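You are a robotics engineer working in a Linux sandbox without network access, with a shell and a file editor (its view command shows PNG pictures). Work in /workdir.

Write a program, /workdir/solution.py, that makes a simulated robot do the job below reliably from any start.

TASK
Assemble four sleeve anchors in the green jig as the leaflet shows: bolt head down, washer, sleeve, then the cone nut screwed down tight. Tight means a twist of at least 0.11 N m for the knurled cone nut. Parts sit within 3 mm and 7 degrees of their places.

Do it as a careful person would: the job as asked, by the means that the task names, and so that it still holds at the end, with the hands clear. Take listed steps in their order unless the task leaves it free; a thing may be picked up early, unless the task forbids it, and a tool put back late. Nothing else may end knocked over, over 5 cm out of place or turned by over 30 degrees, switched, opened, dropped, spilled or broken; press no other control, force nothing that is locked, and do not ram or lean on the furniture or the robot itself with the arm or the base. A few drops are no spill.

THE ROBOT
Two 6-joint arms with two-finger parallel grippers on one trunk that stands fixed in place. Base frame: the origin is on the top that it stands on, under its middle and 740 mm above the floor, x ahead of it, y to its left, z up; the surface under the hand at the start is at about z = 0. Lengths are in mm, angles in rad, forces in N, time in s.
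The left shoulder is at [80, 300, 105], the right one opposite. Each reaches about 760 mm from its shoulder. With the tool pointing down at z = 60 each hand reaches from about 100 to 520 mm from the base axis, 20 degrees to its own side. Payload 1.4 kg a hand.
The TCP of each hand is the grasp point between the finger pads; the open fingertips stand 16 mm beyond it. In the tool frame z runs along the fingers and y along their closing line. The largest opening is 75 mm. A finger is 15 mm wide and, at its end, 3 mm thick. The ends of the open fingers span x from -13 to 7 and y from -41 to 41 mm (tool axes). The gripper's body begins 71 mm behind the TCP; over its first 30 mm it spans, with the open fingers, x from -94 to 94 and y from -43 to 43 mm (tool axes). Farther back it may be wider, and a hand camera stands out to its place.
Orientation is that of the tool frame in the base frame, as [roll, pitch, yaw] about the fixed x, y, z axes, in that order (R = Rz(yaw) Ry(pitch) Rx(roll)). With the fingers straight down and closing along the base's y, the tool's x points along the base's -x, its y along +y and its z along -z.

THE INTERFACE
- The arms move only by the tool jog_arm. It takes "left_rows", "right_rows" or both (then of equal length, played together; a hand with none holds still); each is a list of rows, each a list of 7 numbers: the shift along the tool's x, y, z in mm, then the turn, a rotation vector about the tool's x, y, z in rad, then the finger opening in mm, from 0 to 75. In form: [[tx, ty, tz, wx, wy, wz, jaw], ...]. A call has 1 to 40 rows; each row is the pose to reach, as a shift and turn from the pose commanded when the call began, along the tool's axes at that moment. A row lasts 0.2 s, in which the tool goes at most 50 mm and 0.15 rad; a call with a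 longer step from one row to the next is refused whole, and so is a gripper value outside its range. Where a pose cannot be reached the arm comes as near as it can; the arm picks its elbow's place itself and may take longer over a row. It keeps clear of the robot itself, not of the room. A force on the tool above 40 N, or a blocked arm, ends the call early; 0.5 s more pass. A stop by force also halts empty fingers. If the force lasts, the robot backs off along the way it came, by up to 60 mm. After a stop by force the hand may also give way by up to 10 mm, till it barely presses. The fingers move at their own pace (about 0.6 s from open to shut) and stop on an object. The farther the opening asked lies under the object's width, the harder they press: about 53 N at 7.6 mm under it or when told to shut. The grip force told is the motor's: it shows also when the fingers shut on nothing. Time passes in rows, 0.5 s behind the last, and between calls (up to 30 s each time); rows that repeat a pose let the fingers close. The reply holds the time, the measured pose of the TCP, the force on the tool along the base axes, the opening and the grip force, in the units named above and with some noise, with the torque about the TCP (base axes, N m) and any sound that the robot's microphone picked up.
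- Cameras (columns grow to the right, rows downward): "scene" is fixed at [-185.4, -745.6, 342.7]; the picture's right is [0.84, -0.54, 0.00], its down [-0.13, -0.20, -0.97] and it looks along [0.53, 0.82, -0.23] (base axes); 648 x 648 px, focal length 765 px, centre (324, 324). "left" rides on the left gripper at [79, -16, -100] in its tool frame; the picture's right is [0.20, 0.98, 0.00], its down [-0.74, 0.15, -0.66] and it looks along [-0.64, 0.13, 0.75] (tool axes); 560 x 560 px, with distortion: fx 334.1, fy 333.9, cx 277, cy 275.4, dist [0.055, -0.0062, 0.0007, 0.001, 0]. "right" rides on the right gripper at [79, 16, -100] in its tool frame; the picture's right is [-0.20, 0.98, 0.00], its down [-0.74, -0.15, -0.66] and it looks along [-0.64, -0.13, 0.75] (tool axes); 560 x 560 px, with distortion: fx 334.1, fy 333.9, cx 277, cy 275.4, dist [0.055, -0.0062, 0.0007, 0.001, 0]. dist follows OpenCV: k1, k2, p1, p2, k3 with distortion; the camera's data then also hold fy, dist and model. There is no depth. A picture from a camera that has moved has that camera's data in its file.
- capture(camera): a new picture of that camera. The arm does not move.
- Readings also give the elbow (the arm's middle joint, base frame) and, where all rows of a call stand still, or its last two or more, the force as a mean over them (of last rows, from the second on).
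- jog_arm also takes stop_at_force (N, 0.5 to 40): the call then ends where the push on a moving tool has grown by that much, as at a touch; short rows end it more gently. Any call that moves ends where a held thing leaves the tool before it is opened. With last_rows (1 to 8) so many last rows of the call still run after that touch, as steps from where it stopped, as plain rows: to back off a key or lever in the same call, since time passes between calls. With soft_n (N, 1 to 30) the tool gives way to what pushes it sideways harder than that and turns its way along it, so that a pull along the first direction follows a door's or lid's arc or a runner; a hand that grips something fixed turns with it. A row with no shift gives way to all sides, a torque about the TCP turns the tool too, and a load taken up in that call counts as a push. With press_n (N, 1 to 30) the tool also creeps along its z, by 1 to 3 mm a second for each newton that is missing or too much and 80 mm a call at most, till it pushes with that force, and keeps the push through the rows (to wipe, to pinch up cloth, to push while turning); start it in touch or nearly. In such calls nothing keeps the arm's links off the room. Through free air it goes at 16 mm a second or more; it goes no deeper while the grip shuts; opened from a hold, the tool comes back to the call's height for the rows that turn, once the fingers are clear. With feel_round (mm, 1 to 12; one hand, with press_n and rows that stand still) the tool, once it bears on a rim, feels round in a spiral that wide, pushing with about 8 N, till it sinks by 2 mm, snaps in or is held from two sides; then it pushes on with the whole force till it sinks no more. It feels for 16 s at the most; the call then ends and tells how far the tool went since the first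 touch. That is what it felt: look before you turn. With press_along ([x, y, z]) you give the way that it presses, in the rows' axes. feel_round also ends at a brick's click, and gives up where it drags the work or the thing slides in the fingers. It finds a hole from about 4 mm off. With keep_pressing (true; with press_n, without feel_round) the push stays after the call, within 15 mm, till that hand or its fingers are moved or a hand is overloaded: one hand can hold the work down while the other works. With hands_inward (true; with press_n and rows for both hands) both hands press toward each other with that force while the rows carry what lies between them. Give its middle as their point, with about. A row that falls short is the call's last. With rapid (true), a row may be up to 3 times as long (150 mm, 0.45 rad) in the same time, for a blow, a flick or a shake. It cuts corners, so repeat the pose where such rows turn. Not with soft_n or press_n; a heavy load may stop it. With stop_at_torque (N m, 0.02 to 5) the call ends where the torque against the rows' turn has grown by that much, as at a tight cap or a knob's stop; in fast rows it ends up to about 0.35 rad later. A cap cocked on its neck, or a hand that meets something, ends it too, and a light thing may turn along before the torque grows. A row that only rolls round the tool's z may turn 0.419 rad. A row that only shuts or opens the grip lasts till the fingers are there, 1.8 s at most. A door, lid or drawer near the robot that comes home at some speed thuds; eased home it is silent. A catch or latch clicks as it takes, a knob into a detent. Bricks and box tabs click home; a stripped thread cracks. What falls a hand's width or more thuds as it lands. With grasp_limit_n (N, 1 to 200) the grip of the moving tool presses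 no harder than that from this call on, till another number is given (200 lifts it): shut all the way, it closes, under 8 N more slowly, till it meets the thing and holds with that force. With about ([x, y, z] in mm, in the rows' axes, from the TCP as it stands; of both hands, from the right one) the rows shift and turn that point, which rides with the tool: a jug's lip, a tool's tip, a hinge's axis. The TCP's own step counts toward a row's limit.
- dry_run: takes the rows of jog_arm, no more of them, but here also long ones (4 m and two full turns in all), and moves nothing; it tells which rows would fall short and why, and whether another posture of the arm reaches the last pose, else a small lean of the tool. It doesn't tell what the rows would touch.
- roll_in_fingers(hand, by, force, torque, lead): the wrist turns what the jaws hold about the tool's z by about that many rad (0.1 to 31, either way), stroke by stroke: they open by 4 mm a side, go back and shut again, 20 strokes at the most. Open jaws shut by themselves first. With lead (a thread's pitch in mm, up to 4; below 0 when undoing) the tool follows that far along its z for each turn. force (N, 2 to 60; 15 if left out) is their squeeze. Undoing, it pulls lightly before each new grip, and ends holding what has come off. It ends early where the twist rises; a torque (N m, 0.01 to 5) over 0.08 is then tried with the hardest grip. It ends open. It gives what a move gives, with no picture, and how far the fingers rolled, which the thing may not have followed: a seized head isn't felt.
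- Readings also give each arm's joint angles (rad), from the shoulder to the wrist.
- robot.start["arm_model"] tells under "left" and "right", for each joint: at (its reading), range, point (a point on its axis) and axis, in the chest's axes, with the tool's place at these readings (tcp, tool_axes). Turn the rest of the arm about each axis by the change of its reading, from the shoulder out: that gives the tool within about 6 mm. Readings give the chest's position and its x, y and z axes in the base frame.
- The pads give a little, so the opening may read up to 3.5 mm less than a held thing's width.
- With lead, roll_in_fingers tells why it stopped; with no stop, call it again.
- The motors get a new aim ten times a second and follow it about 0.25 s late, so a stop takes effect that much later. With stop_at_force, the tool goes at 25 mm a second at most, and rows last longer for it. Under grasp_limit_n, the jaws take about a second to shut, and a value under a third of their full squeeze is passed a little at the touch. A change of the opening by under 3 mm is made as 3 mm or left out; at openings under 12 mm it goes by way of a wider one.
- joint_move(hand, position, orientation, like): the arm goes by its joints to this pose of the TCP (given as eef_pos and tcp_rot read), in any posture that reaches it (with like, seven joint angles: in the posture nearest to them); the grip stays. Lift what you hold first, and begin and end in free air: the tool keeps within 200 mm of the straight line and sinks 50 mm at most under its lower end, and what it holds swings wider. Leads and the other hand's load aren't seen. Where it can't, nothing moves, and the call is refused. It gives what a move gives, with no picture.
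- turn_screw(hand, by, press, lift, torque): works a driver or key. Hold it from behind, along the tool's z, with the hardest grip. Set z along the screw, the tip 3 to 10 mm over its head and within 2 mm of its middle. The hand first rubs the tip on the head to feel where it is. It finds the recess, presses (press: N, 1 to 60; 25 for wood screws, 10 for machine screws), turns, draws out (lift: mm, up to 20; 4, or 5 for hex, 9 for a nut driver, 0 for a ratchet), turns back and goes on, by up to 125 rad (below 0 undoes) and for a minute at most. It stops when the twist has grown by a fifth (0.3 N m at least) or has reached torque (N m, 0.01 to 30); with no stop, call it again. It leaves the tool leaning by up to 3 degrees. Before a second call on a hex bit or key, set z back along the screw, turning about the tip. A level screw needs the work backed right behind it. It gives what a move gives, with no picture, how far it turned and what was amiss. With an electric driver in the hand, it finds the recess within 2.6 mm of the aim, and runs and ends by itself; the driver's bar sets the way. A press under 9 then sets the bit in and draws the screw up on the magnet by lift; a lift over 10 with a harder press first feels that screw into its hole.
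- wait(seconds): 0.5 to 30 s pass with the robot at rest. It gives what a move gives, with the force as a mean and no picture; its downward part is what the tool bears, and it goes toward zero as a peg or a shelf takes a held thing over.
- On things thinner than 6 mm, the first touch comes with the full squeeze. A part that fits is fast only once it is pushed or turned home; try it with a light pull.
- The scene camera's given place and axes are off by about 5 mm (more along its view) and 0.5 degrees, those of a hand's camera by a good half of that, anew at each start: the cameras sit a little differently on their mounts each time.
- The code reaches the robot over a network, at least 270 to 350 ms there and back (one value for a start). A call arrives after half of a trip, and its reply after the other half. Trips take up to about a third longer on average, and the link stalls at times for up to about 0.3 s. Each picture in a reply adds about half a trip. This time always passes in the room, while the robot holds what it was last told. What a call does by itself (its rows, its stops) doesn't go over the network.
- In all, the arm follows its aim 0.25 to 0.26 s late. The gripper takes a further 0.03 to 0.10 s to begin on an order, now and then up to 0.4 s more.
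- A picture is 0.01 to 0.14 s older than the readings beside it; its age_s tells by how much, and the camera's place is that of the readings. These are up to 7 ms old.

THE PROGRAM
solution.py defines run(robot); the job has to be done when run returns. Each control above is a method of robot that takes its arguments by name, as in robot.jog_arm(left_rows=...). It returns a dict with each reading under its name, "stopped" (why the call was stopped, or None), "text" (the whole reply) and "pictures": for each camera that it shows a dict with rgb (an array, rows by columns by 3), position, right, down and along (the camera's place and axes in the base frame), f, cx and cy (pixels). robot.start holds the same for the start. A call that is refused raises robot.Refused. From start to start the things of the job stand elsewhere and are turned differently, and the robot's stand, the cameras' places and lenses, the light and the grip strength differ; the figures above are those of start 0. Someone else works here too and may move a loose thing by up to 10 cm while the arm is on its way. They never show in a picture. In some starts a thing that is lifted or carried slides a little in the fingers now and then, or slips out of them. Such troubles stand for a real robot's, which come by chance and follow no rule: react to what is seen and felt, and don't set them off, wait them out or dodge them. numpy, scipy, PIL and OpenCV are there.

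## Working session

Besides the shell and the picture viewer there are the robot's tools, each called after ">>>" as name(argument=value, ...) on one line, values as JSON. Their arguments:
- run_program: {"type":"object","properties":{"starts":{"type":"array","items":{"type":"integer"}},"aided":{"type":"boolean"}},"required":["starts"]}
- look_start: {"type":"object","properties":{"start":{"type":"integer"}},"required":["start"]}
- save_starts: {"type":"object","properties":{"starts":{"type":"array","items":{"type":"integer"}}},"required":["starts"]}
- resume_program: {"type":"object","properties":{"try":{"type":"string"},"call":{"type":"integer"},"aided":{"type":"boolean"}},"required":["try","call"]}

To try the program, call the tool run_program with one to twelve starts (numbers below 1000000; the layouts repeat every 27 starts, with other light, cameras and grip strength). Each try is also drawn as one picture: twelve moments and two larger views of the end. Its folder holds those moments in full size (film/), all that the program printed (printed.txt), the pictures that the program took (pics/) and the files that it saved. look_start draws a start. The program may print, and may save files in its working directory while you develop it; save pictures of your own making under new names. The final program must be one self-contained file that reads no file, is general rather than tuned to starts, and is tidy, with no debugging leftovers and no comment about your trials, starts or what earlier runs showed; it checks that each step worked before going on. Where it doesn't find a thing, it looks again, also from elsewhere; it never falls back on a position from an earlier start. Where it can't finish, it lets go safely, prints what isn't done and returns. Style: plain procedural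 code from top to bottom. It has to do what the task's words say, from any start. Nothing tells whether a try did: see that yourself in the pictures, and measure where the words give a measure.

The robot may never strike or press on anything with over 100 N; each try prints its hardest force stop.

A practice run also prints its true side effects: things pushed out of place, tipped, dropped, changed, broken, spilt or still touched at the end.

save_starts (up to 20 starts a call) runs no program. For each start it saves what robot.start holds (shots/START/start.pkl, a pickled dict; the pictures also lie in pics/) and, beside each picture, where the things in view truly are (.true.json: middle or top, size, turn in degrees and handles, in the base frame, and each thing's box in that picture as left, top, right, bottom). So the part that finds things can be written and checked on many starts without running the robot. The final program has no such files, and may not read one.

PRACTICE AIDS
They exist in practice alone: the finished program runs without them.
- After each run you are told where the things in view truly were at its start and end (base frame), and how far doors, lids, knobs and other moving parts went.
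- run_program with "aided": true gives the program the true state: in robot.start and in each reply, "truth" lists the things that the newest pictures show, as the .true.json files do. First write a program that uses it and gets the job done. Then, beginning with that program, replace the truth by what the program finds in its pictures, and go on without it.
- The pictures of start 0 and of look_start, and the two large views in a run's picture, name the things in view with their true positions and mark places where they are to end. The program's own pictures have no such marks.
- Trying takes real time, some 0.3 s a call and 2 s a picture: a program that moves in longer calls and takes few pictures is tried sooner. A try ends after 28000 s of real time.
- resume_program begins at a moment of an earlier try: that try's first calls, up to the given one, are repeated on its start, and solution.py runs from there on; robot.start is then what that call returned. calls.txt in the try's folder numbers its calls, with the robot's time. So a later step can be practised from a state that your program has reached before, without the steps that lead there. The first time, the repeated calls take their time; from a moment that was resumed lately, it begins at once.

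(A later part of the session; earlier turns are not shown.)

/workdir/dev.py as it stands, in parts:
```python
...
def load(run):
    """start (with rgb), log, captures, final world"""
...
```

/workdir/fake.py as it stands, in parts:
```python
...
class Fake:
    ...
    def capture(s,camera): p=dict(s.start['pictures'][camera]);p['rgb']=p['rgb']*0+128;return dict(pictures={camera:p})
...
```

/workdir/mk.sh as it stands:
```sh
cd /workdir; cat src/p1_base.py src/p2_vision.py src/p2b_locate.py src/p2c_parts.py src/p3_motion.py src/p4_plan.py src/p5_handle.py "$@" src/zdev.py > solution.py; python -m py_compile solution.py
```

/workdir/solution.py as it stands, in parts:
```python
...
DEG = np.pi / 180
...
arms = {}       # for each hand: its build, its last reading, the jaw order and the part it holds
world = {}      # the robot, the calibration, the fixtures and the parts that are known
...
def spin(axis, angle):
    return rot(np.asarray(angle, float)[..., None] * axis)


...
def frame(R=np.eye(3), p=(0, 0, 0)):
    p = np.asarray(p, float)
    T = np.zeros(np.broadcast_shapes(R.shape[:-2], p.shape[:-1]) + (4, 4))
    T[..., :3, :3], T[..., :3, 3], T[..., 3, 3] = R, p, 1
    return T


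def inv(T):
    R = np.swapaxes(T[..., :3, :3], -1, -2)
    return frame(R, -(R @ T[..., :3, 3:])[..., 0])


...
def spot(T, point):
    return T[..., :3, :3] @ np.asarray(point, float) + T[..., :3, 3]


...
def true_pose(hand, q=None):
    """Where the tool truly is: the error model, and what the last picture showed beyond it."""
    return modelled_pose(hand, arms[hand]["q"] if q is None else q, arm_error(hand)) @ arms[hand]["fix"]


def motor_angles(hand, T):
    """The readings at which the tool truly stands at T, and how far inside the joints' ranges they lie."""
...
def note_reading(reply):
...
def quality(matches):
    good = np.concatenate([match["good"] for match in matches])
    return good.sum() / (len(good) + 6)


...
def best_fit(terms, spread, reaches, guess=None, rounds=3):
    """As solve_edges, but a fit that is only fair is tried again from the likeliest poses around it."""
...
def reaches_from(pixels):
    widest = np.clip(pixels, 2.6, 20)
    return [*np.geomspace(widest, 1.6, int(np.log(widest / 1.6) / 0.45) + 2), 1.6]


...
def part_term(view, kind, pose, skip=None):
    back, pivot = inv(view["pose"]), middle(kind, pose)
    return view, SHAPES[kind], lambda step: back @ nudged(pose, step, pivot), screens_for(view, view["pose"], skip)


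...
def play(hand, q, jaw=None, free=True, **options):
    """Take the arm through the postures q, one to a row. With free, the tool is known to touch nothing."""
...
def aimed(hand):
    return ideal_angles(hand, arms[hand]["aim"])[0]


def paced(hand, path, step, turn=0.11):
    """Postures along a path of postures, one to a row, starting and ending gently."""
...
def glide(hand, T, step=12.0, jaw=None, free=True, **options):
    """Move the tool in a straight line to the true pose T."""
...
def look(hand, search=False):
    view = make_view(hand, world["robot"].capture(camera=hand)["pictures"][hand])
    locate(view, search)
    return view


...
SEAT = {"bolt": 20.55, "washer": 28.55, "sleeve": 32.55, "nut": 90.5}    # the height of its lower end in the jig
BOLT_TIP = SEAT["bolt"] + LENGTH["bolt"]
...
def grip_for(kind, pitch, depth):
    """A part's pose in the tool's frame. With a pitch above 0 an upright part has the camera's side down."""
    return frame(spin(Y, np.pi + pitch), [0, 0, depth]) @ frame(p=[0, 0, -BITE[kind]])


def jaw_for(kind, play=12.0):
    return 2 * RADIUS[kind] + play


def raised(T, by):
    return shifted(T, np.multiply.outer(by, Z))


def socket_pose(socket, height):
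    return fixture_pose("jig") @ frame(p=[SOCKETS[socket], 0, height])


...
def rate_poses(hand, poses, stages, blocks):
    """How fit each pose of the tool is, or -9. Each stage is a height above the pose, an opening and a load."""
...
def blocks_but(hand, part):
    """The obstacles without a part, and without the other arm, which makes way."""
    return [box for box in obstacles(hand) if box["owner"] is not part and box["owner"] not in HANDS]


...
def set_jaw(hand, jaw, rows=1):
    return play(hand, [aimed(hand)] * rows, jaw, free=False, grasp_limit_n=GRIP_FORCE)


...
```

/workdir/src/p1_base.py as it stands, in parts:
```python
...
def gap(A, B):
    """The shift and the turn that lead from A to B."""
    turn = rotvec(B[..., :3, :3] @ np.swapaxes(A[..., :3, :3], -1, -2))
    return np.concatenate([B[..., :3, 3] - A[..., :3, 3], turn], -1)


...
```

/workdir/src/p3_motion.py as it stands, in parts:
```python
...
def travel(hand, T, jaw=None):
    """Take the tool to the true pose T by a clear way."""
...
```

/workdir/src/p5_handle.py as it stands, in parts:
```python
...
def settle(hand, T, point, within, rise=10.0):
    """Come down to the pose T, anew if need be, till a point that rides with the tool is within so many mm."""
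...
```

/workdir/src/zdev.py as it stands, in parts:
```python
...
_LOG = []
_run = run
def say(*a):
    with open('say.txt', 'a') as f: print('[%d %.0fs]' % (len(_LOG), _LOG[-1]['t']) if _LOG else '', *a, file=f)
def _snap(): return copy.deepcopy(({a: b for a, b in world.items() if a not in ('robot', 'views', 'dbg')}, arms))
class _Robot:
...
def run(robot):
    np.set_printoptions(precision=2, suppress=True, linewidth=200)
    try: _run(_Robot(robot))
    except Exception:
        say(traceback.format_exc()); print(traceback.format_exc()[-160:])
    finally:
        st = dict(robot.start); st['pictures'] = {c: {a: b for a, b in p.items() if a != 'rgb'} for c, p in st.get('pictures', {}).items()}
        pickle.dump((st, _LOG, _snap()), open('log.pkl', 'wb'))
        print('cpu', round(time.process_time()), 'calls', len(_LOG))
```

```bash
cd /workdir; cat > mkres.py <<'E'
"""mkres.py RUN CALL EXTRA...: solution.py that restores the program's state from before capture number CALL of RUN (EXTRA defines resumed(robot))"""
import sys,pickle,base64,zlib,subprocess
run,call=sys.argv[1],int(sys.argv[2])
st,L,W=pickle.load(open(f'/workdir/runs/{run}/log.pkl','rb'))[:3]
off=st.get('offset',0)
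e=L[call-1-off];assert e['name']=='capture',e['name']
open('/workdir/src/_res.py','w').write('\nimport base64,zlib,pickle\n_RESUME=(%d,%r)\n'%(call,base64.b64encode(zlib.compress(pickle.dumps(e['snap'])))))
subprocess.run(['bash','/workdir/mk.sh','src/_res.py']+sys.argv[3:])
E
python - <<'E'
s=open('/workdir/src/zdev.py').read()
s=s.replace("_run = run\n","_run = run\n_OFF = _RESUME[0] if '_RESUME' in globals() else 0\n")
s=s.replace("% (len(_LOG), _LOG[-1]['t'])","% (len(_LOG) + _OFF, _LOG[-1]['t'])")
s=s.replace("""    try: _run(_Robot(robot))
""","""    try:
        if _OFF:
            w, a = pickle.loads(zlib.decompress(base64.b64decode(_RESUME[1]))); world.update(w); arms.update(a); world['robot'] = _Robot(robot)
            resumed(world['robot'])
        else: _run(_Robot(robot))
""")
s=s.replace("st = dict(robot.start);","st = dict(robot.start, offset=_OFF);")
open('/workdir/src/zdev.py','w').write(s)
E
cat > src/e7.py <<'E'

PITCH = 1.75

def stroke_angles(hand, part, socket, grip):
    angles = np.arange(0, -720, -5) * DEG
    poses = socket_pose(socket, SEAT["nut"]) @ frame(spin(Z, angles)) @ inv(grip)
    others = [box for box in blocks_but(hand, part) if not (isinstance(box["owner"], dict) and box["owner"]["socket"] == socket)]
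    ok = rate_poses(hand, poses, [(0, jaw_for("nut"), None), (10, jaw_for("nut"), None)], others) > 0
    ends = np.flatnonzero(np.diff(np.r_[False, ok, False])).reshape(-1, 2)
    first, last = ends[np.diff(ends).argmax()]
    return angles[first], angles[last - 1]

def arc(hand, socket, grip, angles, heights, **options):
    share = np.linspace(0, 1, 40)
    poses = socket_pose(socket, 0) @ frame(spin(Z, np.interp(share, [0, 1], angles)), np.outer(np.interp(share, [0, 1], heights), Z)) @ inv(grip)
    path = np.vstack([aimed(hand), motor_angles(hand, poses)[0]])
    return play(hand, paced(hand, path, 10.0, options.pop("turn", 0.13)), free=False, **options)

def where(hand, socket, grip):
    T = inv(socket_pose(socket, 0)) @ true_pose(hand) @ grip
    return np.r_[spot(T, [0, 0, 13]) - [0, 0, 13], np.arctan2(T[1, 0], T[0, 0]) / DEG, T[:2, 2] / DEG]

def nut_fit(view, socket, height, part):
    pose = socket_pose(socket, height)
    step, _, matches = best_fit([part_term(view, "nut", pose, part)], np.diag(np.array([0.7, 0.7, 1.5, DEG, DEG, 1e-3]) ** 2), reaches_from(7))
    return np.r_[step[:2], height + step[2], quality(matches)]

def run(robot): pass

def resumed(robot):
    hand = "left" if arms["left"]["held"] else "right"
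    arm = arms[hand]
    part = arm["held"]
    grip = part["grip"]
    socket = int(np.argmin([np.linalg.norm((socket_pose(s, 0)[:2, 3] - true_pose(hand)[:2, 3])) for s in range(4)]))
    first, last = stroke_angles(hand, part, socket, grip)
    now = where(hand, socket, grip)[3] * DEG
    now = first - (first - now) % (2 * np.pi)
    say("angles", first / DEG, last / DEG, now / DEG)
    glide(hand, socket_pose(socket, BOLT_TIP - 3) @ frame(spin(Z, now)) @ inv(grip), 4.0, free=False)
    height = where(hand, socket, grip)[2]
    say("on", where(hand, socket, grip), arm["force"])
    total = 0
    for k in range(14):
        drop = PITCH * (now - last) / (2 * np.pi)
        reply = arc(hand, socket, grip, [now, last], [height - 1, height - 1 - drop], stop_at_torque=0.16)
        w = where(hand, socket, grip)
        turned = (now - w[3] * DEG + 0.3) % (2 * np.pi) - 0.3
        total += turned
        height -= PITCH * turned / (2 * np.pi)
        say("stroke", k, round(turned, 2), round(total, 2), round(height, 2), w, arm["force"], arm["torque"], arm["opening"], reply[hand + "_gripper_force"], reply["stopped"])
        if reply["stopped"]:
            for j in range(3):
                note_reading(robot.wait(seconds=0.5))
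                say("wait", arm["torque"], where(hand, socket, grip))
            break
        set_jaw(hand, jaw_for("nut"))
        arm["held"] = None
        part.update(pose=socket_pose(socket, height), socket=socket)
        view = look(hand)
        say("  end", view["fixtures"], arm["fix"][:3, 3], where(hand, socket, grip), nut_fit(view, socket, height, part))
        grip = grip_for("nut", 0, 7.0)
        arc(hand, socket, grip, [last, first], [height, height])
        view = look(hand)
        say("  begin", view["fixtures"], arm["fix"][:3, 3], where(hand, socket, grip), nut_fit(view, socket, height, part))
        set_jaw(hand, 0)
        now = first
    # more turning: what does the torque do?
    now = where(hand, socket, grip)[3] * DEG
    for j in range(8):
        arc(hand, socket, grip, [now, now - 0.04], [height - 1] * 2)
        now -= 0.04
        say("more", round(now / DEG, 1), where(hand, socket, grip), arm["force"], arm["torque"], arm["opening"])
    set_jaw(hand, jaw_for("nut"))
    arm["held"] = None
    view = look(hand)
    say("  last", view["fixtures"], arm["fix"][:3, 3], where(hand, socket, grip), nut_fit(view, socket, height, part))
    glide(hand, raised(true_pose(hand), 40), 14.0)
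    look(hand)
E
python mkres.py 011_start4 146 src/e7.py; wc -c solution.py
```

```text
114296 solution.py
```

>>> resume_program(try="011_start4", call=146, aided=true)

```text
start 4: the program ran to its end; ended at 477 s after 71 calls; force stops 0; side effects: none; picture: runs/012_start4/film.png
truly, at the start (base frame, mm): anchor jig middle [257.0, 157.0, 14.0], turned 41.0 degrees; hex bolt middle [269.0, 490.0, 52.0], turned -73.0 degrees; broad washer middle [208.0, 470.0, 23.0], turned -73.0 degrees; anchor sleeve middle [297.0, -140.0, 41.0], turned -16.0 degrees; hex bolt middle [286.0, 435.0, 52.0], turned -73.0 degrees; broad washer middle [225.0, 416.0, 23.0], turned -73.0 degrees; anchor sleeve middle [358.0, -205.0, 9.0], turned 90.0 degrees; hex bolt middle [303.0, 381.0, 52.0], turned -73.0 degrees; broad washer middle [242.0, 362.0, 23.0], turned -73.0 degrees; anchor sleeve middle [266.0, -87.0, 41.0], turned 107.0 degrees; hex bolt middle [320.0, 326.0, 52.0], turned -73.0 degrees; broad washer middle [259.0, 307.0, 23.0], turned -73.0 degrees; anchor sleeve middle [346.0, -271.0, 9.0], turned -136.0 degrees; knurled cone nut middle [228.0, -44.0, 22.0], turned -90.0 degrees; knurled cone nut middle [339.0, -153.0, 10.0], turned 150.0 degrees; knurled cone nut middle [315.0, -79.0, 22.0], turned -139.0 degrees
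truly, at the end (base frame, mm): anchor jig middle [257.0, 157.0, 14.0], turned 41.0 degrees; hex bolt middle [269.0, 490.0, 52.0], turned -73.0 degrees; broad washer middle [208.0, 470.0, 23.0], turned -73.0 degrees; anchor sleeve middle [277.0, 172.0, 61.0], turned -104.0 degrees; hex bolt middle [286.0, 435.0, 52.0], turned -73.0 degrees; broad washer middle [225.0, 416.0, 23.0], turned -73.0 degrees; anchor sleeve middle [358.0, -205.0, 9.0], turned 90.0 degrees; hex bolt middle [276.0, 173.0, 60.0], turned 160.0 degrees; broad washer middle [276.0, 172.0, 30.0], turned -103.0 degrees; anchor sleeve middle [239.0, 141.0, 61.0], turned -169.0 degrees; hex bolt middle [238.0, 141.0, 60.0], turned -83.0 degrees; broad washer middle [238.0, 140.0, 30.0], turned 129.0 degrees; anchor sleeve middle [346.0, -271.0, 9.0], turned -136.0 degrees; knurled cone nut middle [238.0, 141.0, 100.0], turned 66.0 degrees; knurled cone nut middle [339.0, -153.0, 10.0], turned 150.0 degrees; knurled cone nut middle [315.0, -79.0, 22.0], turned -139.0 degrees
cpu 7 calls 71
```

```bash
cd /workdir; cut -c1-220 runs/012_start4/say.txt
```

```text
 angles -335.0 -580.0 -460.1695164244504
[147 291s] on [   0.11   -0.23   98.91 -100.23   -0.28   -0.03] [ 0.8 -1.1  2.9]
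[148 295s] stroke 0 2.09 2.09 98.33 [  0.75   0.11  98.22 140.22  -0.17   0.46] [-0.8 -1.3  5.1] [-0.04  0.03  0.03] 17.6 26.2 None
[150 296s]   end ['jig', 'board'] [-0.32  0.16 -0.09] [  0.33   1.35  97.44 140.2   -0.04   0.23] [ 0.03  0.04 98.42  0.76]
[152 298s]   begin ['jig', 'board'] [ 0.13 -0.07 -0.01] [  0.39   1.85 101.56 148.09  -0.27   0.02] [ 0.   -0.33 98.66  0.78]
[154 302s] stroke 1 4.14 6.23 97.18 [ -1.07   0.93 101.35 147.68  -0.47   0.14] [ 0.1 -1.8 -0.6] [-0.01  0.02  0.09] 17.9 26.5 None
[156 304s]   end ['jig', 'board'] [ 0.17 -0.06 -0.02] [ -0.94   0.7  101.28 147.67  -0.48   0.17] [-0.17 -0.48 98.44  0.75]
[158 312s]   begin ['jig', 'rack'] [-0.06  0.12  0.03] [ -1.82   1.52 101.72  30.72  -0.62  -0.09] [-0.04  0.09 98.34  0.78]
[160 322s] stroke 2 4.15 10.38 96.02 [ -1.83  -0.05 100.61 147.15  -0.95   0.19] [ 1.5 -0.9  0.3] [ 0.   -0.01  0.08] 17.9 26.2 None
[162 323s]   end ['jig', 'board'] [-0.24  0.23 -0.1 ] [ -1.81   0.21 100.82 147.34  -0.56   0.24] [-0.12  0.04 97.26  0.74]
[164 332s]   begin ['jig', 'rack'] [-0.21 -0.12  0.06] [ -1.95   0.15 101.09  30.68  -0.71   0.2 ] [-0.1   0.03 97.07  0.76]
[166 342s] stroke 3 4.15 14.53 94.87 [ -0.65   0.41 100.   147.49  -1.08   0.36] [-0.1 -0.2  2. ] [0.02 0.   0.03] 17.6 25.7 None
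[168 343s]   end ['jig', 'board'] [-0.27  0.23 -0.12] [ -0.43   0.58  99.31 147.64  -0.5    0.1 ] [-0.1  -0.04 95.99  0.73]
[170 352s]   begin ['jig', 'rack'] [-0.34 -0.28  0.16] [-2.13 -0.51 99.64 30.87 -0.58  0.19] [-0.16  0.11 96.13  0.75]
[172 362s] stroke 4 4.15 18.67 93.71 [ -0.05   0.19  98.16 147.45  -1.03   0.19] [-0.2 -1.1  1.7] [0.   0.05 0.08] 17.6 26.7 None
[174 363s]   end ['jig', 'board'] [-0.17  0.08  0.02] [ -0.33   0.63  97.58 147.51  -0.76   0.31] [-0.14  0.05 94.88  0.76]
[176 372s]   begin ['jig', 'rack'] [-0.41 -0.01  0.17] [-1.64 -0.19 98.63 30.73 -0.57 -0.01] [-0.14  0.08 94.94  0.74]
[178 382s] stroke 5 4.14 22.82 92.56 [ -0.57   0.2   97.46 147.55  -1.06   0.36] [ 0.8 -1.5  0.4] [ 0.   -0.1   0.11] 17.9 26.1 None
[180 383s]   end ['jig', 'board'] [-0.16  0.21 -0.05] [ -0.95   0.22  97.17 147.42  -0.56   0.4 ] [-0.04  0.1  93.56  0.71]
[182 391s]   begin ['jig', 'rack'] [-0.26 -0.32  0.09] [-0.91  0.15 96.45 30.68 -0.69  0.39] [-0.17  0.14 93.88  0.74]
[184 401s] stroke 6 4.15 26.97 91.4 [ -1.34   0.94  96.02 147.27  -0.99   0.06] [ 0.  -0.9 -0.5] [-0.01 -0.02  0.05] 17.9 26.7 None
[186 402s]   end ['jig', 'board'] [-0.28  0.17 -0.11] [ -2.19   0.58  96.17 147.22  -0.51   0.32] [ 0.06  0.06 92.6   0.72]
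[188 411s]   begin ['jig', 'rack'] [0.17 0.12 0.02] [-1.89 -0.26 95.2  30.64 -0.53  0.04] [-0.08  0.09 92.78  0.74]
[190 421s] stroke 7 4.15 31.11 90.25 [ -0.68  -0.19  94.99 147.47  -0.86   0.26] [ 1.5 -1.5 -0.9] [ 0.01 -0.05  0.1 ] 17.6 26.2 None
[192 422s]   end ['jig', 'board'] [ 0.09  0.11 -0.03] [ -0.85   0.49  95.24 147.35  -0.83   0.32] [ 0.02 -0.03 91.51  0.72]
[194 431s]   begin ['jig', 'rack'] [-0.11  0.04 -0.15] [-2.92 -0.28 95.07 30.79 -0.65  0.01] [-0.05 -0.   91.52  0.77]
[196 441s] stroke 8 4.15 35.26 89.09 [ -0.58  -0.46  94.02 147.26  -1.17   0.11] [ 0.9 -0.9 -0.3] [ 0.04 -0.03  0.09] 17.6 25.5 None
[198 442s]   end ['jig', 'board'] [ 0.02 -0.22  0.02] [ -1.04   0.08  93.62 147.22  -1.01   0.23] [-0.1  -0.02 90.4   0.7 ]
[200 451s]   begin ['jig', 'rack'] [-0.12  0.33  0.05] [-2.28  1.4  93.72 30.8  -0.58 -0.16] [-0.01 -0.1  90.26  0.71]
[202 460s] STOPPED stopped in row 22 (left hand): the torque grew by the amount asked; the commanded pose is now the measured one
[202 460s] stroke 9 2.46 37.72 88.41 [  -1.      0.39   92.59 -115.79   -1.11    0.03] [-0.6  1.1  0.3] [0.   0.   0.01] 17.6 22.9 stopped in row 22 (left hand): the torque grew by the amount asked; the commanded pose is
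[203 461s] wait [-0.01  0.01 -0.02] [  -0.93    0.32   92.59 -115.79   -1.11    0.03]
[204 462s] wait [ 0.02 -0.02 -0.04] [  -0.99    0.25   92.59 -115.79   -1.11    0.03]
[205 464s] wait [ 0.02  0.02 -0.02] [  -0.99    0.25   92.59 -115.79   -1.11    0.03]
[206 465s] more -118.1 [   0.38   -0.07   91.62 -117.45   -0.3     0.04] [ 0.3 -1.8 11.4] [-0.08  0.04  0.  ] 17.6
[207 466s] more -120.4 [   0.22    0.29   91.4  -119.23   -0.17    0.11] [-0.8  0.  13.1] [ 0.01 -0.01  0.11] 17.6
[208 467s] more -122.7 [  -0.69    0.42   91.08 -121.51   -0.32    0.26] [ 0.3 -1.8 13.9] [-0.02  0.08  0.17] 17.6
[209 468s] more -125.0 [  -0.4     0.32   90.78 -123.23    0.01    0.08] [ 0.  -1.3 12.2] [0.04 0.02 0.17] 17.6
[210 469s] more -127.3 [   0.04    0.69   90.37 -125.81   -0.22    0.24] [ 0.7 -2.  12.7] [0.01 0.07 0.16] 17.6
[211 470s] more -129.5 [   0.6     0.79   90.18 -128.1    -0.31    0.12] [-0.7 -1.1 12. ] [-0.08  0.03  0.21] 17.9
[212 471s] more -131.8 [   0.23    1.08   90.22 -130.21   -0.18    0.4 ] [ 1.5 -2.2 14.9] [-0.01  0.05  0.18] 17.9
[213 472s] more -134.1 [   0.3     1.2    90.24 -132.73   -0.22    0.18] [-1.1 -2.2 11.7] [0.02 0.03 0.18] 17.9
[215 474s]   last ['jig', 'board'] [ 0.37  0.42 -0.15] [   0.28    1.26   87.89 -133.66   -0.03   -0.33] [ 0.03  0.15 89.89  0.8 ]
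```

```bash
cd /workdir; python - <<'E'
import pickle,numpy as np
st,L,W=pickle.load(open('runs/012_start4/log.pkl','rb'))
for i,e in enumerate(L):
    if e['name']=='capture':
        print(i+147,[(t['name'][-5:],t['yaw'],t['centre'],t.get('tilt')) for t in e['reply']['truth'] if abs(t['centre'][0]-238)<5 and abs(t['centre'][1]-141)<5 and t['name'][-3:] in('nut','olt') or 'jig' in t['name']])
print(L[151-147]['reply']['text'])
print(np.round(L[151-147]['args']['left_rows'],2))
print(L[202-147]['reply']['text'])
E
```

```text
150 [('r jig', 41.0, [257.0, 157.0, 14.0], 0), (' bolt', -84.0, [238.0, 141.0, 60.0], 0), ('e nut', 91.0, [238.0, 141.0, 109.0], 0)]
152 [('r jig', 41.0, [257.0, 157.0, 14.0], 0), (' bolt', -84.0, [238.0, 141.0, 60.0], 0), ('e nut', 91.0, [238.0, 141.0, 109.0], 0)]
156 [('r jig', 41.0, [257.0, 157.0, 14.0], 0), (' bolt', -84.0, [238.0, 141.0, 60.0], 0), ('e nut', 91.0, [238.0, 141.0, 109.0], 0)]
158 [('r jig', 41.0, [257.0, 157.0, 14.0], 0), (' bolt', -84.0, [238.0, 141.0, 60.0], 0), ('e nut', 91.0, [238.0, 141.0, 109.0], 0)]
162 [('r jig', 41.0, [257.0, 157.0, 14.0], 0), (' bolt', -83.0, [238.0, 141.0, 60.0], 0), ('e nut', -151.0, [238.0, 141.0, 108.0], 0)]
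164 [('r jig', 41.0, [257.0, 157.0, 14.0], 0), (' bolt', -83.0, [238.0, 141.0, 60.0], 0), ('e nut', -151.0, [238.0, 141.0, 108.0], 0)]
168 [('r jig', 41.0, [257.0, 157.0, 14.0], 0), (' bolt', -83.0, [238.0, 141.0, 60.0], 0), ('e nut', -32.0, [238.0, 141.0, 106.0], 0)]
170 [('r jig', 41.0, [257.0, 157.0, 14.0], 0), (' bolt', -83.0, [238.0, 141.0, 60.0], 0), ('e nut', -32.0, [238.0, 141.0, 106.0], 0)]
174 [('r jig', 41.0, [257.0, 157.0, 14.0], 0), (' bolt', -83.0, [238.0, 141.0, 60.0], 0), ('e nut', 84.0, [238.0, 141.0, 105.0], 0)]
176 [('r jig', 41.0, [257.0, 157.0, 14.0], 0), (' bolt', -83.0, [238.0, 141.0, 60.0], 0), ('e nut', 84.0, [238.0, 141.0, 105.0], 0)]
180 [('r jig', 41.0, [257.0, 157.0, 14.0], 0), (' bolt', -83.0, [238.0, 141.0, 60.0], 0), ('e nut', -159.0, [238.0, 141.0, 104.0], 0)]
182 [('r jig', 41.0, [257.0, 157.0, 14.0], 0), (' bolt', -83.0, [238.0, 141.0, 60.0], 0), ('e nut', -159.0, [238.0, 141.0, 104.0], 0)]
186 [('r jig', 41.0, [257.0, 157.0, 14.0], 0), (' bolt', -82.0, [238.0, 141.0, 60.0], 0), ('e nut', -41.0, [238.0, 141.0, 103.0], 0)]
188 [('r jig', 41.0, [257.0, 157.0, 14.0], 0), (' bolt', -82.0, [238.0, 141.0, 60.0], 0), ('e nut', -41.0, [238.0, 141.0, 103.0], 0)]
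192 [('r jig', 41.0, [257.0, 157.0, 14.0], 0), (' bolt', -82.0, [238.0, 141.0, 60.0], 0), ('e nut', 78.0, [238.0, 141.0, 102.0], 0)]
194 [('r jig', 41.0, [257.0, 157.0, 14.0], 0), (' bolt', -82.0, [238.0, 141.0, 60.0], 0), ('e nut', 78.0, [238.0, 141.0, 102.0], 0)]
198 [('r jig', 41.0, [257.0, 157.0, 14.0], 0), (' bolt', -83.0, [238.0, 141.0, 60.0], 0), ('e nut', -167.0, [238.0, 141.0, 101.0], 0)]
200 [('r jig', 41.0, [257.0, 157.0, 14.0], 0), (' bolt', -83.0, [238.0, 141.0, 60.0], 0), ('e nut', -167.0, [238.0, 141.0, 101.0], 0)]
215 [('r jig', 41.0, [257.0, 157.0, 14.0], 0), (' bolt', -83.0, [238.0, 141.0, 60.0], 0), ('e nut', 66.0, [238.0, 141.0, 100.0], 0)]
217 [('r jig', 41.0, [257.0, 157.0, 14.0], 0), (' bolt', -83.0, [238.0, 141.0, 60.0], 0), ('e nut', 66.0, [238.0, 141.0, 100.0], 0)]
t: 298.5
left_eef_pos: [231.6, 135.2, 123.0]
left_tcp_rot: [3.089, -0.001, 0.197]
left_contact_force: [1.2, -0.7, 1.0]
left_ft_torque: [0.0, 0.03, 0.06]
left_opening: 30.8
left_gripper_force: 0.0
left_joint angles: [0.918, -0.26, 0.0, 2.061, 1.293, 1.55, -2.026]
left_elbow: [30.9, 337.9, 360.1]
left hand out of reach, approached as far as the arm can: row 2 (row 2: joint 6 at its end (1 is at the shoulder); short by 4.0 mm and 0.087 rad)
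right_eef_pos: [228.5, -453.0, 347.0]
right_tcp_rot: [-3.142, 0.754, 2.375]
right_contact_force: [0.4, 0.1, 0.0]
right_ft_torque: [0.03, -0.04, -0.02]
right_opening: 74.9
right_gripper_force: 0.1
right_joint angles: [-0.721, -0.319, 0.0, 1.237, 1.47, 1.602, 0.033]
right_elbow: [13.0, -257.9, 355.9]
left joints allow a turn about the tool's z of: [0.0, -4.363]
chest position: [0.1, 0.0, 105.1]
chest axes: [[1.0, 0.0, 0.0], [0.0, 1.0, 0.0], [0.0, 0.0, 1.0]]
[[-1.700e-01 -1.200e-01  2.250e+00 -0.000e+00  0.000e+00  8.000e-02
   3.034e+01]
 [-8.600e-01 -3.100e-01  5.330e+00 -1.000e-02  0.000e+00  1.500e-01
   3.034e+01]
 [-1.210e+00 -3.800e-01  5.640e+00 -1.000e-02  0.000e+00  3.000e-02
   3.034e+01]
 [-1.550e+00 -4.300e-01  5.950e+00 -1.000e-02  0.000e+00 -1.000e-01
   3.034e+01]
 [-1.870e+00 -4.600e-01  6.250e+00 -1.000e-02  0.000e+00 -2.300e-01
   3.034e+01]
 [-2.170e+00 -4.600e-01  6.540e+00 -1.000e-02  0.000e+00 -3.500e-01
   3.034e+01]
 [-2.430e+00 -4.300e-01  6.800e+00 -1.000e-02  0.000e+00 -4.800e-01
   3.034e+01]
 [-2.590e+00 -4.000e-01  7.040e+00 -1.000e-02 -0.000e+00 -6.100e-01
   3.034e+01]
 [-2.720e+00 -3.500e-01  7.240e+00 -1.000e-02 -0.000e+00 -7.300e-01
   3.034e+01]
 [-2.810e+00 -2.700e-01  7.430e+00 -1.000e-02 -0.000e+00 -8.600e-01
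   3.034e+01]
 [-2.870e+00 -1.600e-01  7.580e+00 -1.000e-02 -0.000e+00 -9.900e-01
   3.034e+01]
 [-2.900e+00 -2.000e-02  7.710e+00 -1.000e-02 -0.000e+00 -1.110e+00
   3.034e+01]
 [-2.880e+00  1.400e-01  7.820e+00 -1.000e-02 -0.000e+00 -1.240e+00
   3.034e+01]
 [-2.810e+00  2.900e-01  7.890e+00 -1.000e-02 -0.000e+00 -1.370e+00
   3.034e+01]
 [-2.690e+00  4.200e-01  7.930e+00 -1.000e-02 -0.000e+00 -1.500e+00
   3.034e+01]
 [-2.550e+00  5.800e-01  7.950e+00 -1.000e-02 -0.000e+00 -1.620e+00
   3.034e+01]
 [-2.360e+00  7.400e-01  7.940e+00 -1.000e-02 -0.000e+00 -1.750e+00
   3.034e+01]
 [-2.140e+00  9.200e-01  7.910e+00 -1.000e-02 -0.000e+00 -1.880e+00
   3.034e+01]
 [-1.880e+00  1.100e+00  7.850e+00 -1.000e-02 -0.000e+00 -2.000e+00
   3.034e+01]
 [-1.580e+00  1.260e+00  7.770e+00 -1.000e-02 -0.000e+00 -2.130e+00
   3.034e+01]
 [-1.280e+00  1.380e+00  7.660e+00 -1.000e-02 -0.000e+00 -2.260e+00
   3.034e+01]
 [-9.600e-01  1.490e+00  7.530e+00 -1.000e-02 -0.000e+00 -2.380e+00
   3.034e+01]
 [-6.100e-01  1.600e+00  7.380e+00 -2.000e-02 -0.000e+00 -2.510e+00
   3.034e+01]
 [-2.300e-01  1.700e+00  7.210e+00 -2.000e-02 -0.000e+00 -2.640e+00
   3.034e+01]
 [ 1.700e-01  1.780e+00  7.020e+00 -2.000e-02 -0.000e+00 -2.770e+00
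   3.034e+01]
 [ 5.900e-01  1.840e+00  6.820e+00 -2.000e-02 -0.000e+00 -2.890e+00
   3.034e+01]
 [ 9.500e-01  1.860e+00  6.590e+00 -2.000e-02 -1.000e-02 -3.020e+00
   3.034e+01]
 [ 1.320e+00  1.870e+00  6.350e+00  3.000e-02  1.000e-02  3.140e+00
   3.034e+01]
 [ 1.690e+00  1.860e+00  6.100e+00  3.000e-02  1.000e-02  3.010e+00
   3.034e+01]
 [ 2.050e+00  1.820e+00  5.840e+00  3.000e-02  1.000e-02  2.880e+00
   3.034e+01]
 [ 2.400e+00  1.770e+00  5.580e+00  2.000e-02  1.000e-02  2.760e+00
   3.034e+01]
 [ 2.730e+00  1.690e+00  5.310e+00  2.000e-02  1.000e-02  2.630e+00
   3.034e+01]
 [ 3.000e+00  1.610e+00  5.040e+00  2.000e-02  1.000e-02  2.500e+00
   3.034e+01]
 [ 3.210e+00  1.530e+00  4.770e+00  2.000e-02  2.000e-02  2.370e+00
   3.034e+01]
 [ 3.380e+00  1.450e+00  4.510e+00  2.000e-02  2.000e-02  2.250e+00
   3.034e+01]
 [ 3.500e+00  1.340e+00  4.390e+00  2.000e-02  2.000e-02  2.180e+00
   3.034e+01]]
t: 459.6
left_eef_pos: [230.7, 131.6, 111.5]
left_tcp_rot: [3.129, 0.045, 1.875]
left_contact_force: [-0.6, 1.1, 0.3]
left_ft_torque: [0.0, 0.0, 0.01]
left_opening: 17.6
left_gripper_force: 22.9
left_joint angles: [0.848, -0.014, 0.0, 1.887, 1.222, 1.564, -0.419]
left_elbow: [70.9, 288.0, 369.1]
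right_eef_pos: [228.3, -452.9, 346.9]
right_tcp_rot: [-3.14, 0.754, 2.377]
right_contact_force: [0.6, -0.4, 1.1]
right_ft_torque: [-0.01, 0.01, 0.02]
right_opening: 74.9
right_gripper_force: 0.0
right_joint angles: [-0.721, -0.319, 0.0, 1.237, 1.47, 1.602, 0.031]
right_elbow: [13.0, -257.9, 355.9]
left joints allow a turn about the tool's z of: [1.571, -2.618]
chest position: [0.1, 0.0, 105.1]
chest axes: [[1.0, 0.0, 0.0], [0.0, 1.0, 0.0], [0.0, 0.0, 1.0]]
stopped in row 22 (left hand): the torque grew by the amount asked; the commanded pose is now the measured one
```

```bash
cd /workdir; python - <<'E'
s=open('src/e7.py').read()
s=s[:s.index('def resumed')]
s+='''
def rebase(hand):
    arm = arms[hand]
    note_reading(world["robot"].joint_move(hand=hand, position=arm["read"][:3, 3].tolist(), orientation=Rotation.from_matrix(arm["read"][:3, :3]).as_euler("xyz").tolist()))

def twist(hand):
    return np.mean([note_reading(world["robot"].wait(seconds=0.5))[hand + "_ft_torque"][2] for _ in range(3)]).round(3)

def yaws(hand):
    r = world["robot"].capture(camera=hand)
    return [(t["name"][-4:], t["yaw"], t["centre"]) for t in r["truth"] if abs(t['centre'][0]-238)<9 and abs(t['centre'][1]-141)<9 and t['name'][-3:] in('nut','olt') or 'jig' in t['name']]

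def resumed(robot):
    hand, socket = "left", 1
    arm = arms[hand]
    part = [p for p in world["parts"] if p["kind"] == "nut" and p["socket"] == 1][0]
    grip = grip_for("nut", 0, 7.0)
    glide(hand, raised(true_pose(hand, aimed(hand)), 30))
    T = arm["read"]; rebase(hand); arm["aim"] = T
    say("rebased", gap(arm["aim"], arm["read"]))
    first, last = stroke_angles(hand, part, socket, grip)
    now = first - 0.5
    say(first, last)
    travel(hand, socket_pose(socket, 120) @ frame(spin(Z, now)) @ inv(grip))
    look(hand)
    settle(hand, socket_pose(socket, 90) @ frame(spin(Z, now)) @ inv(grip), [0, 0, 7], 0.8)
    for j in range(8):
        d = -0.04 if j > 2 else 0.04
        arc(hand, socket, grip, [now, now + d], [90] * 2)
        now += d
        say("free", round(now / DEG, 1), where(hand, socket, grip), arm["force"], twist(hand))
    play(hand, [aimed(hand)], 0, free=False, grasp_limit_n=200)
    say(yaws(hand))
    for j in range(24):
        d = -0.03 if j < 14 else -0.08
        reply = arc(hand, socket, grip, [now, now + d], [90] * 2)
        now += d
        say("more", round(now / DEG, 1), where(hand, socket, grip), arm["force"], twist(hand), arm["opening"], reply[hand + "_gripper_force"], yaws(hand) if j % 2 else "")
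    play(hand, [aimed(hand)], 30, free=False)
    say(yaws(hand))
'''
open('src/e8.py','w').write(s)
E
python mkres.py 012_start4 215 src/e8.py
```

```text
(no output)
```

>>> resume_program(try="012_start4", call=215, aided=true)

```text
start 4: the program ran to its end; ended at 660 s after 150 calls; force stops 0; side effects: none; picture: runs/013_start4/film.png
truly, at the start (base frame, mm): anchor jig middle [257.0, 157.0, 14.0], turned 41.0 degrees; hex bolt middle [269.0, 490.0, 52.0], turned -73.0 degrees; broad washer middle [208.0, 470.0, 23.0], turned -73.0 degrees; anchor sleeve middle [297.0, -140.0, 41.0], turned -16.0 degrees; hex bolt middle [286.0, 435.0, 52.0], turned -73.0 degrees; broad washer middle [225.0, 416.0, 23.0], turned -73.0 degrees; anchor sleeve middle [358.0, -205.0, 9.0], turned 90.0 degrees; hex bolt middle [303.0, 381.0, 52.0], turned -73.0 degrees; broad washer middle [242.0, 362.0, 23.0], turned -73.0 degrees; anchor sleeve middle [266.0, -87.0, 41.0], turned 107.0 degrees; hex bolt middle [320.0, 326.0, 52.0], turned -73.0 degrees; broad washer middle [259.0, 307.0, 23.0], turned -73.0 degrees; anchor sleeve middle [346.0, -271.0, 9.0], turned -136.0 degrees; knurled cone nut middle [228.0, -44.0, 22.0], turned -90.0 degrees; knurled cone nut middle [339.0, -153.0, 10.0], turned 150.0 degrees; knurled cone nut middle [315.0, -79.0, 22.0], turned -139.0 degrees
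truly, at the end (base frame, mm): anchor jig middle [257.0, 157.0, 14.0], turned 41.0 degrees; hex bolt middle [269.0, 490.0, 52.0], turned -73.0 degrees; broad washer middle [208.0, 470.0, 23.0], turned -73.0 degrees; anchor sleeve middle [277.0, 172.0, 61.0], turned -104.0 degrees; hex bolt middle [286.0, 435.0, 52.0], turned -73.0 degrees; broad washer middle [225.0, 416.0, 23.0], turned -73.0 degrees; anchor sleeve middle [358.0, -205.0, 9.0], turned 90.0 degrees; hex bolt middle [276.0, 173.0, 60.0], turned 160.0 degrees; broad washer middle [276.0, 172.0, 30.0], turned -103.0 degrees; anchor sleeve middle [239.0, 141.0, 61.0], turned -175.0 degrees; hex bolt middle [238.0, 141.0, 60.0], turned -84.0 degrees; broad washer middle [238.0, 140.0, 30.0], turned 126.0 degrees; anchor sleeve middle [346.0, -271.0, 9.0], turned -136.0 degrees; knurled cone nut middle [238.0, 141.0, 100.0], turned 54.0 degrees; knurled cone nut middle [339.0, -153.0, 10.0], turned 150.0 degrees; knurled cone nut middle [315.0, -79.0, 22.0], turned -139.0 degrees
cpu 2 calls 150
```

```bash
cd /workdir; cut -c1-250 runs/013_start4/say.txt
```

```text
[217 477s] rebased [ 0.2 -0.1  0.  -0.  -0.   0. ]
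[217 477s] -5.585053606381854 -9.948376736367678
[220 485s] settle 0 [-1.51  0.88  1.06]
[221 487s] settle 1 [-0.44  0.77  0.45]
[225 492s] free -346.4 [-0.21 -0.03 89.98 13.57 -0.02  0.04] [1.  0.4 0.9] -0.01
[229 497s] free -344.1 [-0.19 -1.04 89.61 15.75  0.02 -0.01] [ 0.6 -0.1 -0.3] -0.003
[233 502s] free -341.8 [ 0.31 -1.17 89.53 18.04 -0.04  0.03] [ 0.7 -0.2  1.1] 0.01
[237 508s] free -344.1 [ 0.08 -0.53 89.41 16.44  0.08 -0.09] [-2.1  1.  -1.8] 0.003
[241 513s] free -346.4 [ 0.17 -0.16 89.31 14.15  0.13 -0.14] [-0.7 -0.4 -0.6] 0.017
[245 518s] free -348.6 [ 0.12 -0.57 88.72 11.86  0.05  0.13] [-0.7 -0.8 -0.1] 0.01
[249 523s] free -350.9 [ 0.37 -0.18 88.55  9.62  0.08 -0.09] [-0.7  0.6 -0.5] 0.027
[253 528s] free -353.2 [ 0.26 -1.45 88.52  7.61  0.05 -0.08] [-0.5  0.8 -0.9] 0.03
[255 529s] [(' jig', 41.0, [257.0, 157.0, 14.0]), ('bolt', -83.0, [238.0, 140.0, 60.0]), (' nut', 66.0, [239.0, 140.0, 100.0])]
[259 535s] more -355.0 [ 0.49 -1.23 88.86  6.17  0.17 -0.48] [-2.1  0.1  0.3] 0.14 17.9 53.8 
[264 540s] more -356.7 [ 0.14 -1.24 88.99  5.25  0.09 -0.51] [-1.3  0.8 -1.1] 0.167 17.9 54.2 [(' jig', 41.0, [257.0, 157.0, 14.0]), ('bolt', -84.0, [238.0, 140.0, 60.0]), (' nut', 64.0, [239.0, 140.0, 100.0])]
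[268 546s] more -358.4 [-0.04 -0.89 88.83  3.42  0.08 -0.37] [0.3 0.2 0.2] 0.16 17.9 53.9 
[273 551s] more -360.1 [ 0.44 -0.65 88.95  1.82  0.15 -0.17] [-0.5  0.2  0.5] 0.167 17.9 54.1 [(' jig', 41.0, [257.0, 157.0, 14.0]), ('bolt', -84.0, [238.0, 141.0, 60.0]), (' nut', 63.0, [238.0, 140.0, 100.0])]
[277 556s] more -361.8 [ 0.15 -0.59 89.18  0.04  0.1  -0.03] [ 0.5  0.  -0.2] 0.167 17.9 54.2 
[282 561s] more -363.5 [ 0.05 -0.81 89.17 -1.85  0.07 -0.17] [-2.3  1.9  0.6] 0.137 17.9 54.0 [(' jig', 41.0, [257.0, 157.0, 14.0]), ('bolt', -84.0, [238.0, 141.0, 61.0]), (' nut', 62.0, [238.0, 140.0, 100.0])]
[286 567s] more -365.3 [-0.01 -0.67 89.22 -3.86 -0.01 -0.08] [-1.5  1.5  0.3] 0.143 17.6 53.9 
[291 572s] more -367.0 [ 0.62 -0.42 89.37 -5.58  0.08  0.01] [ 0.1 -0.3  0.3] 0.093 17.6 53.9 [(' jig', 41.0, [257.0, 157.0, 14.0]), ('bolt', -84.0, [238.0, 141.0, 60.0]), (' nut', 63.0, [238.0, 141.0, 100.0])]
[295 578s] more -368.7 [ 0.11 -0.39 89.07 -7.48  0.03 -0.16] [-0.6  1.9 -0.4] 0.043 17.6 54.5 
[300 583s] more -370.4 [-0.6  -0.58 88.83 -9.49 -0.01 -0.17] [-0.3  1.5  0.9] 0.04 17.6 54.2 [(' jig', 41.0, [257.0, 157.0, 14.0]), ('bolt', -84.0, [238.0, 140.0, 60.0]), (' nut', 63.0, [238.0, 140.0, 100.0])]
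[304 588s] more -372.1 [ -0.13  -0.56  88.71 -11.15   0.    -0.24] [-1.3  0.7 -0.1] 0.053 17.2 53.2 
[309 593s] more -373.9 [ -0.42  -0.37  88.64 -12.58  -0.03  -0.13] [-1.5  2.  -0.2] 0.137 17.2 54.2 [(' jig', 41.0, [257.0, 157.0, 14.0]), ('bolt', -84.0, [238.0, 141.0, 60.0]), (' nut', 62.0, [238.0, 140.0, 100.0])]
[313 599s] more -375.6 [ -0.26  -0.87  88.81 -13.96  -0.    -0.25] [ 0.7 -1.2  0.3] 0.147 17.2 53.9 
[318 604s] more -377.3 [ -0.11  -0.58  88.69 -15.39   0.03   0.08] [ 0.2 -0.3 -0.5] 0.17 17.2 53.9 [(' jig', 41.0, [257.0, 157.0, 14.0]), ('bolt', -85.0, [238.0, 141.0, 60.0]), (' nut', 61.0, [238.0, 140.0, 100.0])]
[322 610s] more -381.9 [ -0.2   -0.83  88.68 -19.41  -0.15  -0.15] [-0.6  1.1 -0.1] 0.247 17.2 54.0 
[327 615s] more -386.5 [ -0.06  -0.86  88.49 -23.31  -0.05  -0.05] [0.5 0.  0.9] 0.303 17.2 53.8 [(' jig', 41.0, [257.0, 157.0, 14.0]), ('bolt', -85.0, [238.0, 141.0, 60.0]), (' nut', 57.0, [238.0, 141.0, 100.0])]
[331 620s] more -391.0 [ -0.76  -0.61  88.54 -27.78   0.    -0.11] [-0.1  1.3  1.3] 0.353 17.6 54.3 
[336 626s] more -395.6 [ -0.92  -0.61  88.52 -32.61  -0.4   -0.16] [-1.1  1.4 -1.2] 0.333 17.6 54.2 [(' jig', 41.0, [257.0, 157.0, 14.0]), ('bolt', -85.0, [238.0, 140.0, 60.0]), (' nut', 54.0, [238.0, 140.0, 100.0])]
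[340 631s] more -400.2 [ -0.96  -0.63  88.54 -37.31  -0.19  -0.07] [-1.2  1.3  0.4] 0.287 17.9 53.6 
[345 636s] more -404.8 [ -0.94  -0.66  88.8  -42.64  -0.06  -0.07] [-2.2  1.6  0.7] 0.257 17.9 54.5 [(' jig', 41.0, [257.0, 157.0, 14.0]), ('bolt', -85.0, [238.0, 141.0, 60.0]), (' nut', 53.0, [238.0, 140.0, 100.0])]
[349 642s] more -409.4 [ -0.7   -0.48  89.26 -48.03  -0.05  -0.1 ] [-1.2  1.   0.8] 0.167 17.6 54.2 
[354 647s] more -414.0 [ -0.16  -0.98  89.2  -53.02  -0.08  -0.07] [-0.9  0.5  0. ] 0.073 17.6 54.1 [(' jig', 41.0, [257.0, 157.0, 14.0]), ('bolt', -84.0, [238.0, 141.0, 60.0]), (' nut', 54.0, [238.0, 141.0, 100.0])]
[358 653s] more -418.5 [ -0.21  -0.88  89.09 -57.03   0.01  -0.04] [-1.5  0.6 -0.1] 0.133 17.2 54.1 
[363 658s] more -423.1 [ -0.31  -1.63  89.   -60.93  -0.04  -0.09] [2.7 0.5 1.4] 0.237 17.2 54.0 [(' jig', 41.0, [257.0, 157.0, 14.0]), ('bolt', -85.0, [238.0, 141.0, 60.0]), (' nut', 53.0, [238.0, 140.0, 100.0])]
[365 660s] [(' jig', 41.0, [257.0, 157.0, 14.0]), ('bolt', -84.0, [238.0, 141.0, 60.0]), (' nut', 54.0, [238.0, 141.0, 100.0])]
```

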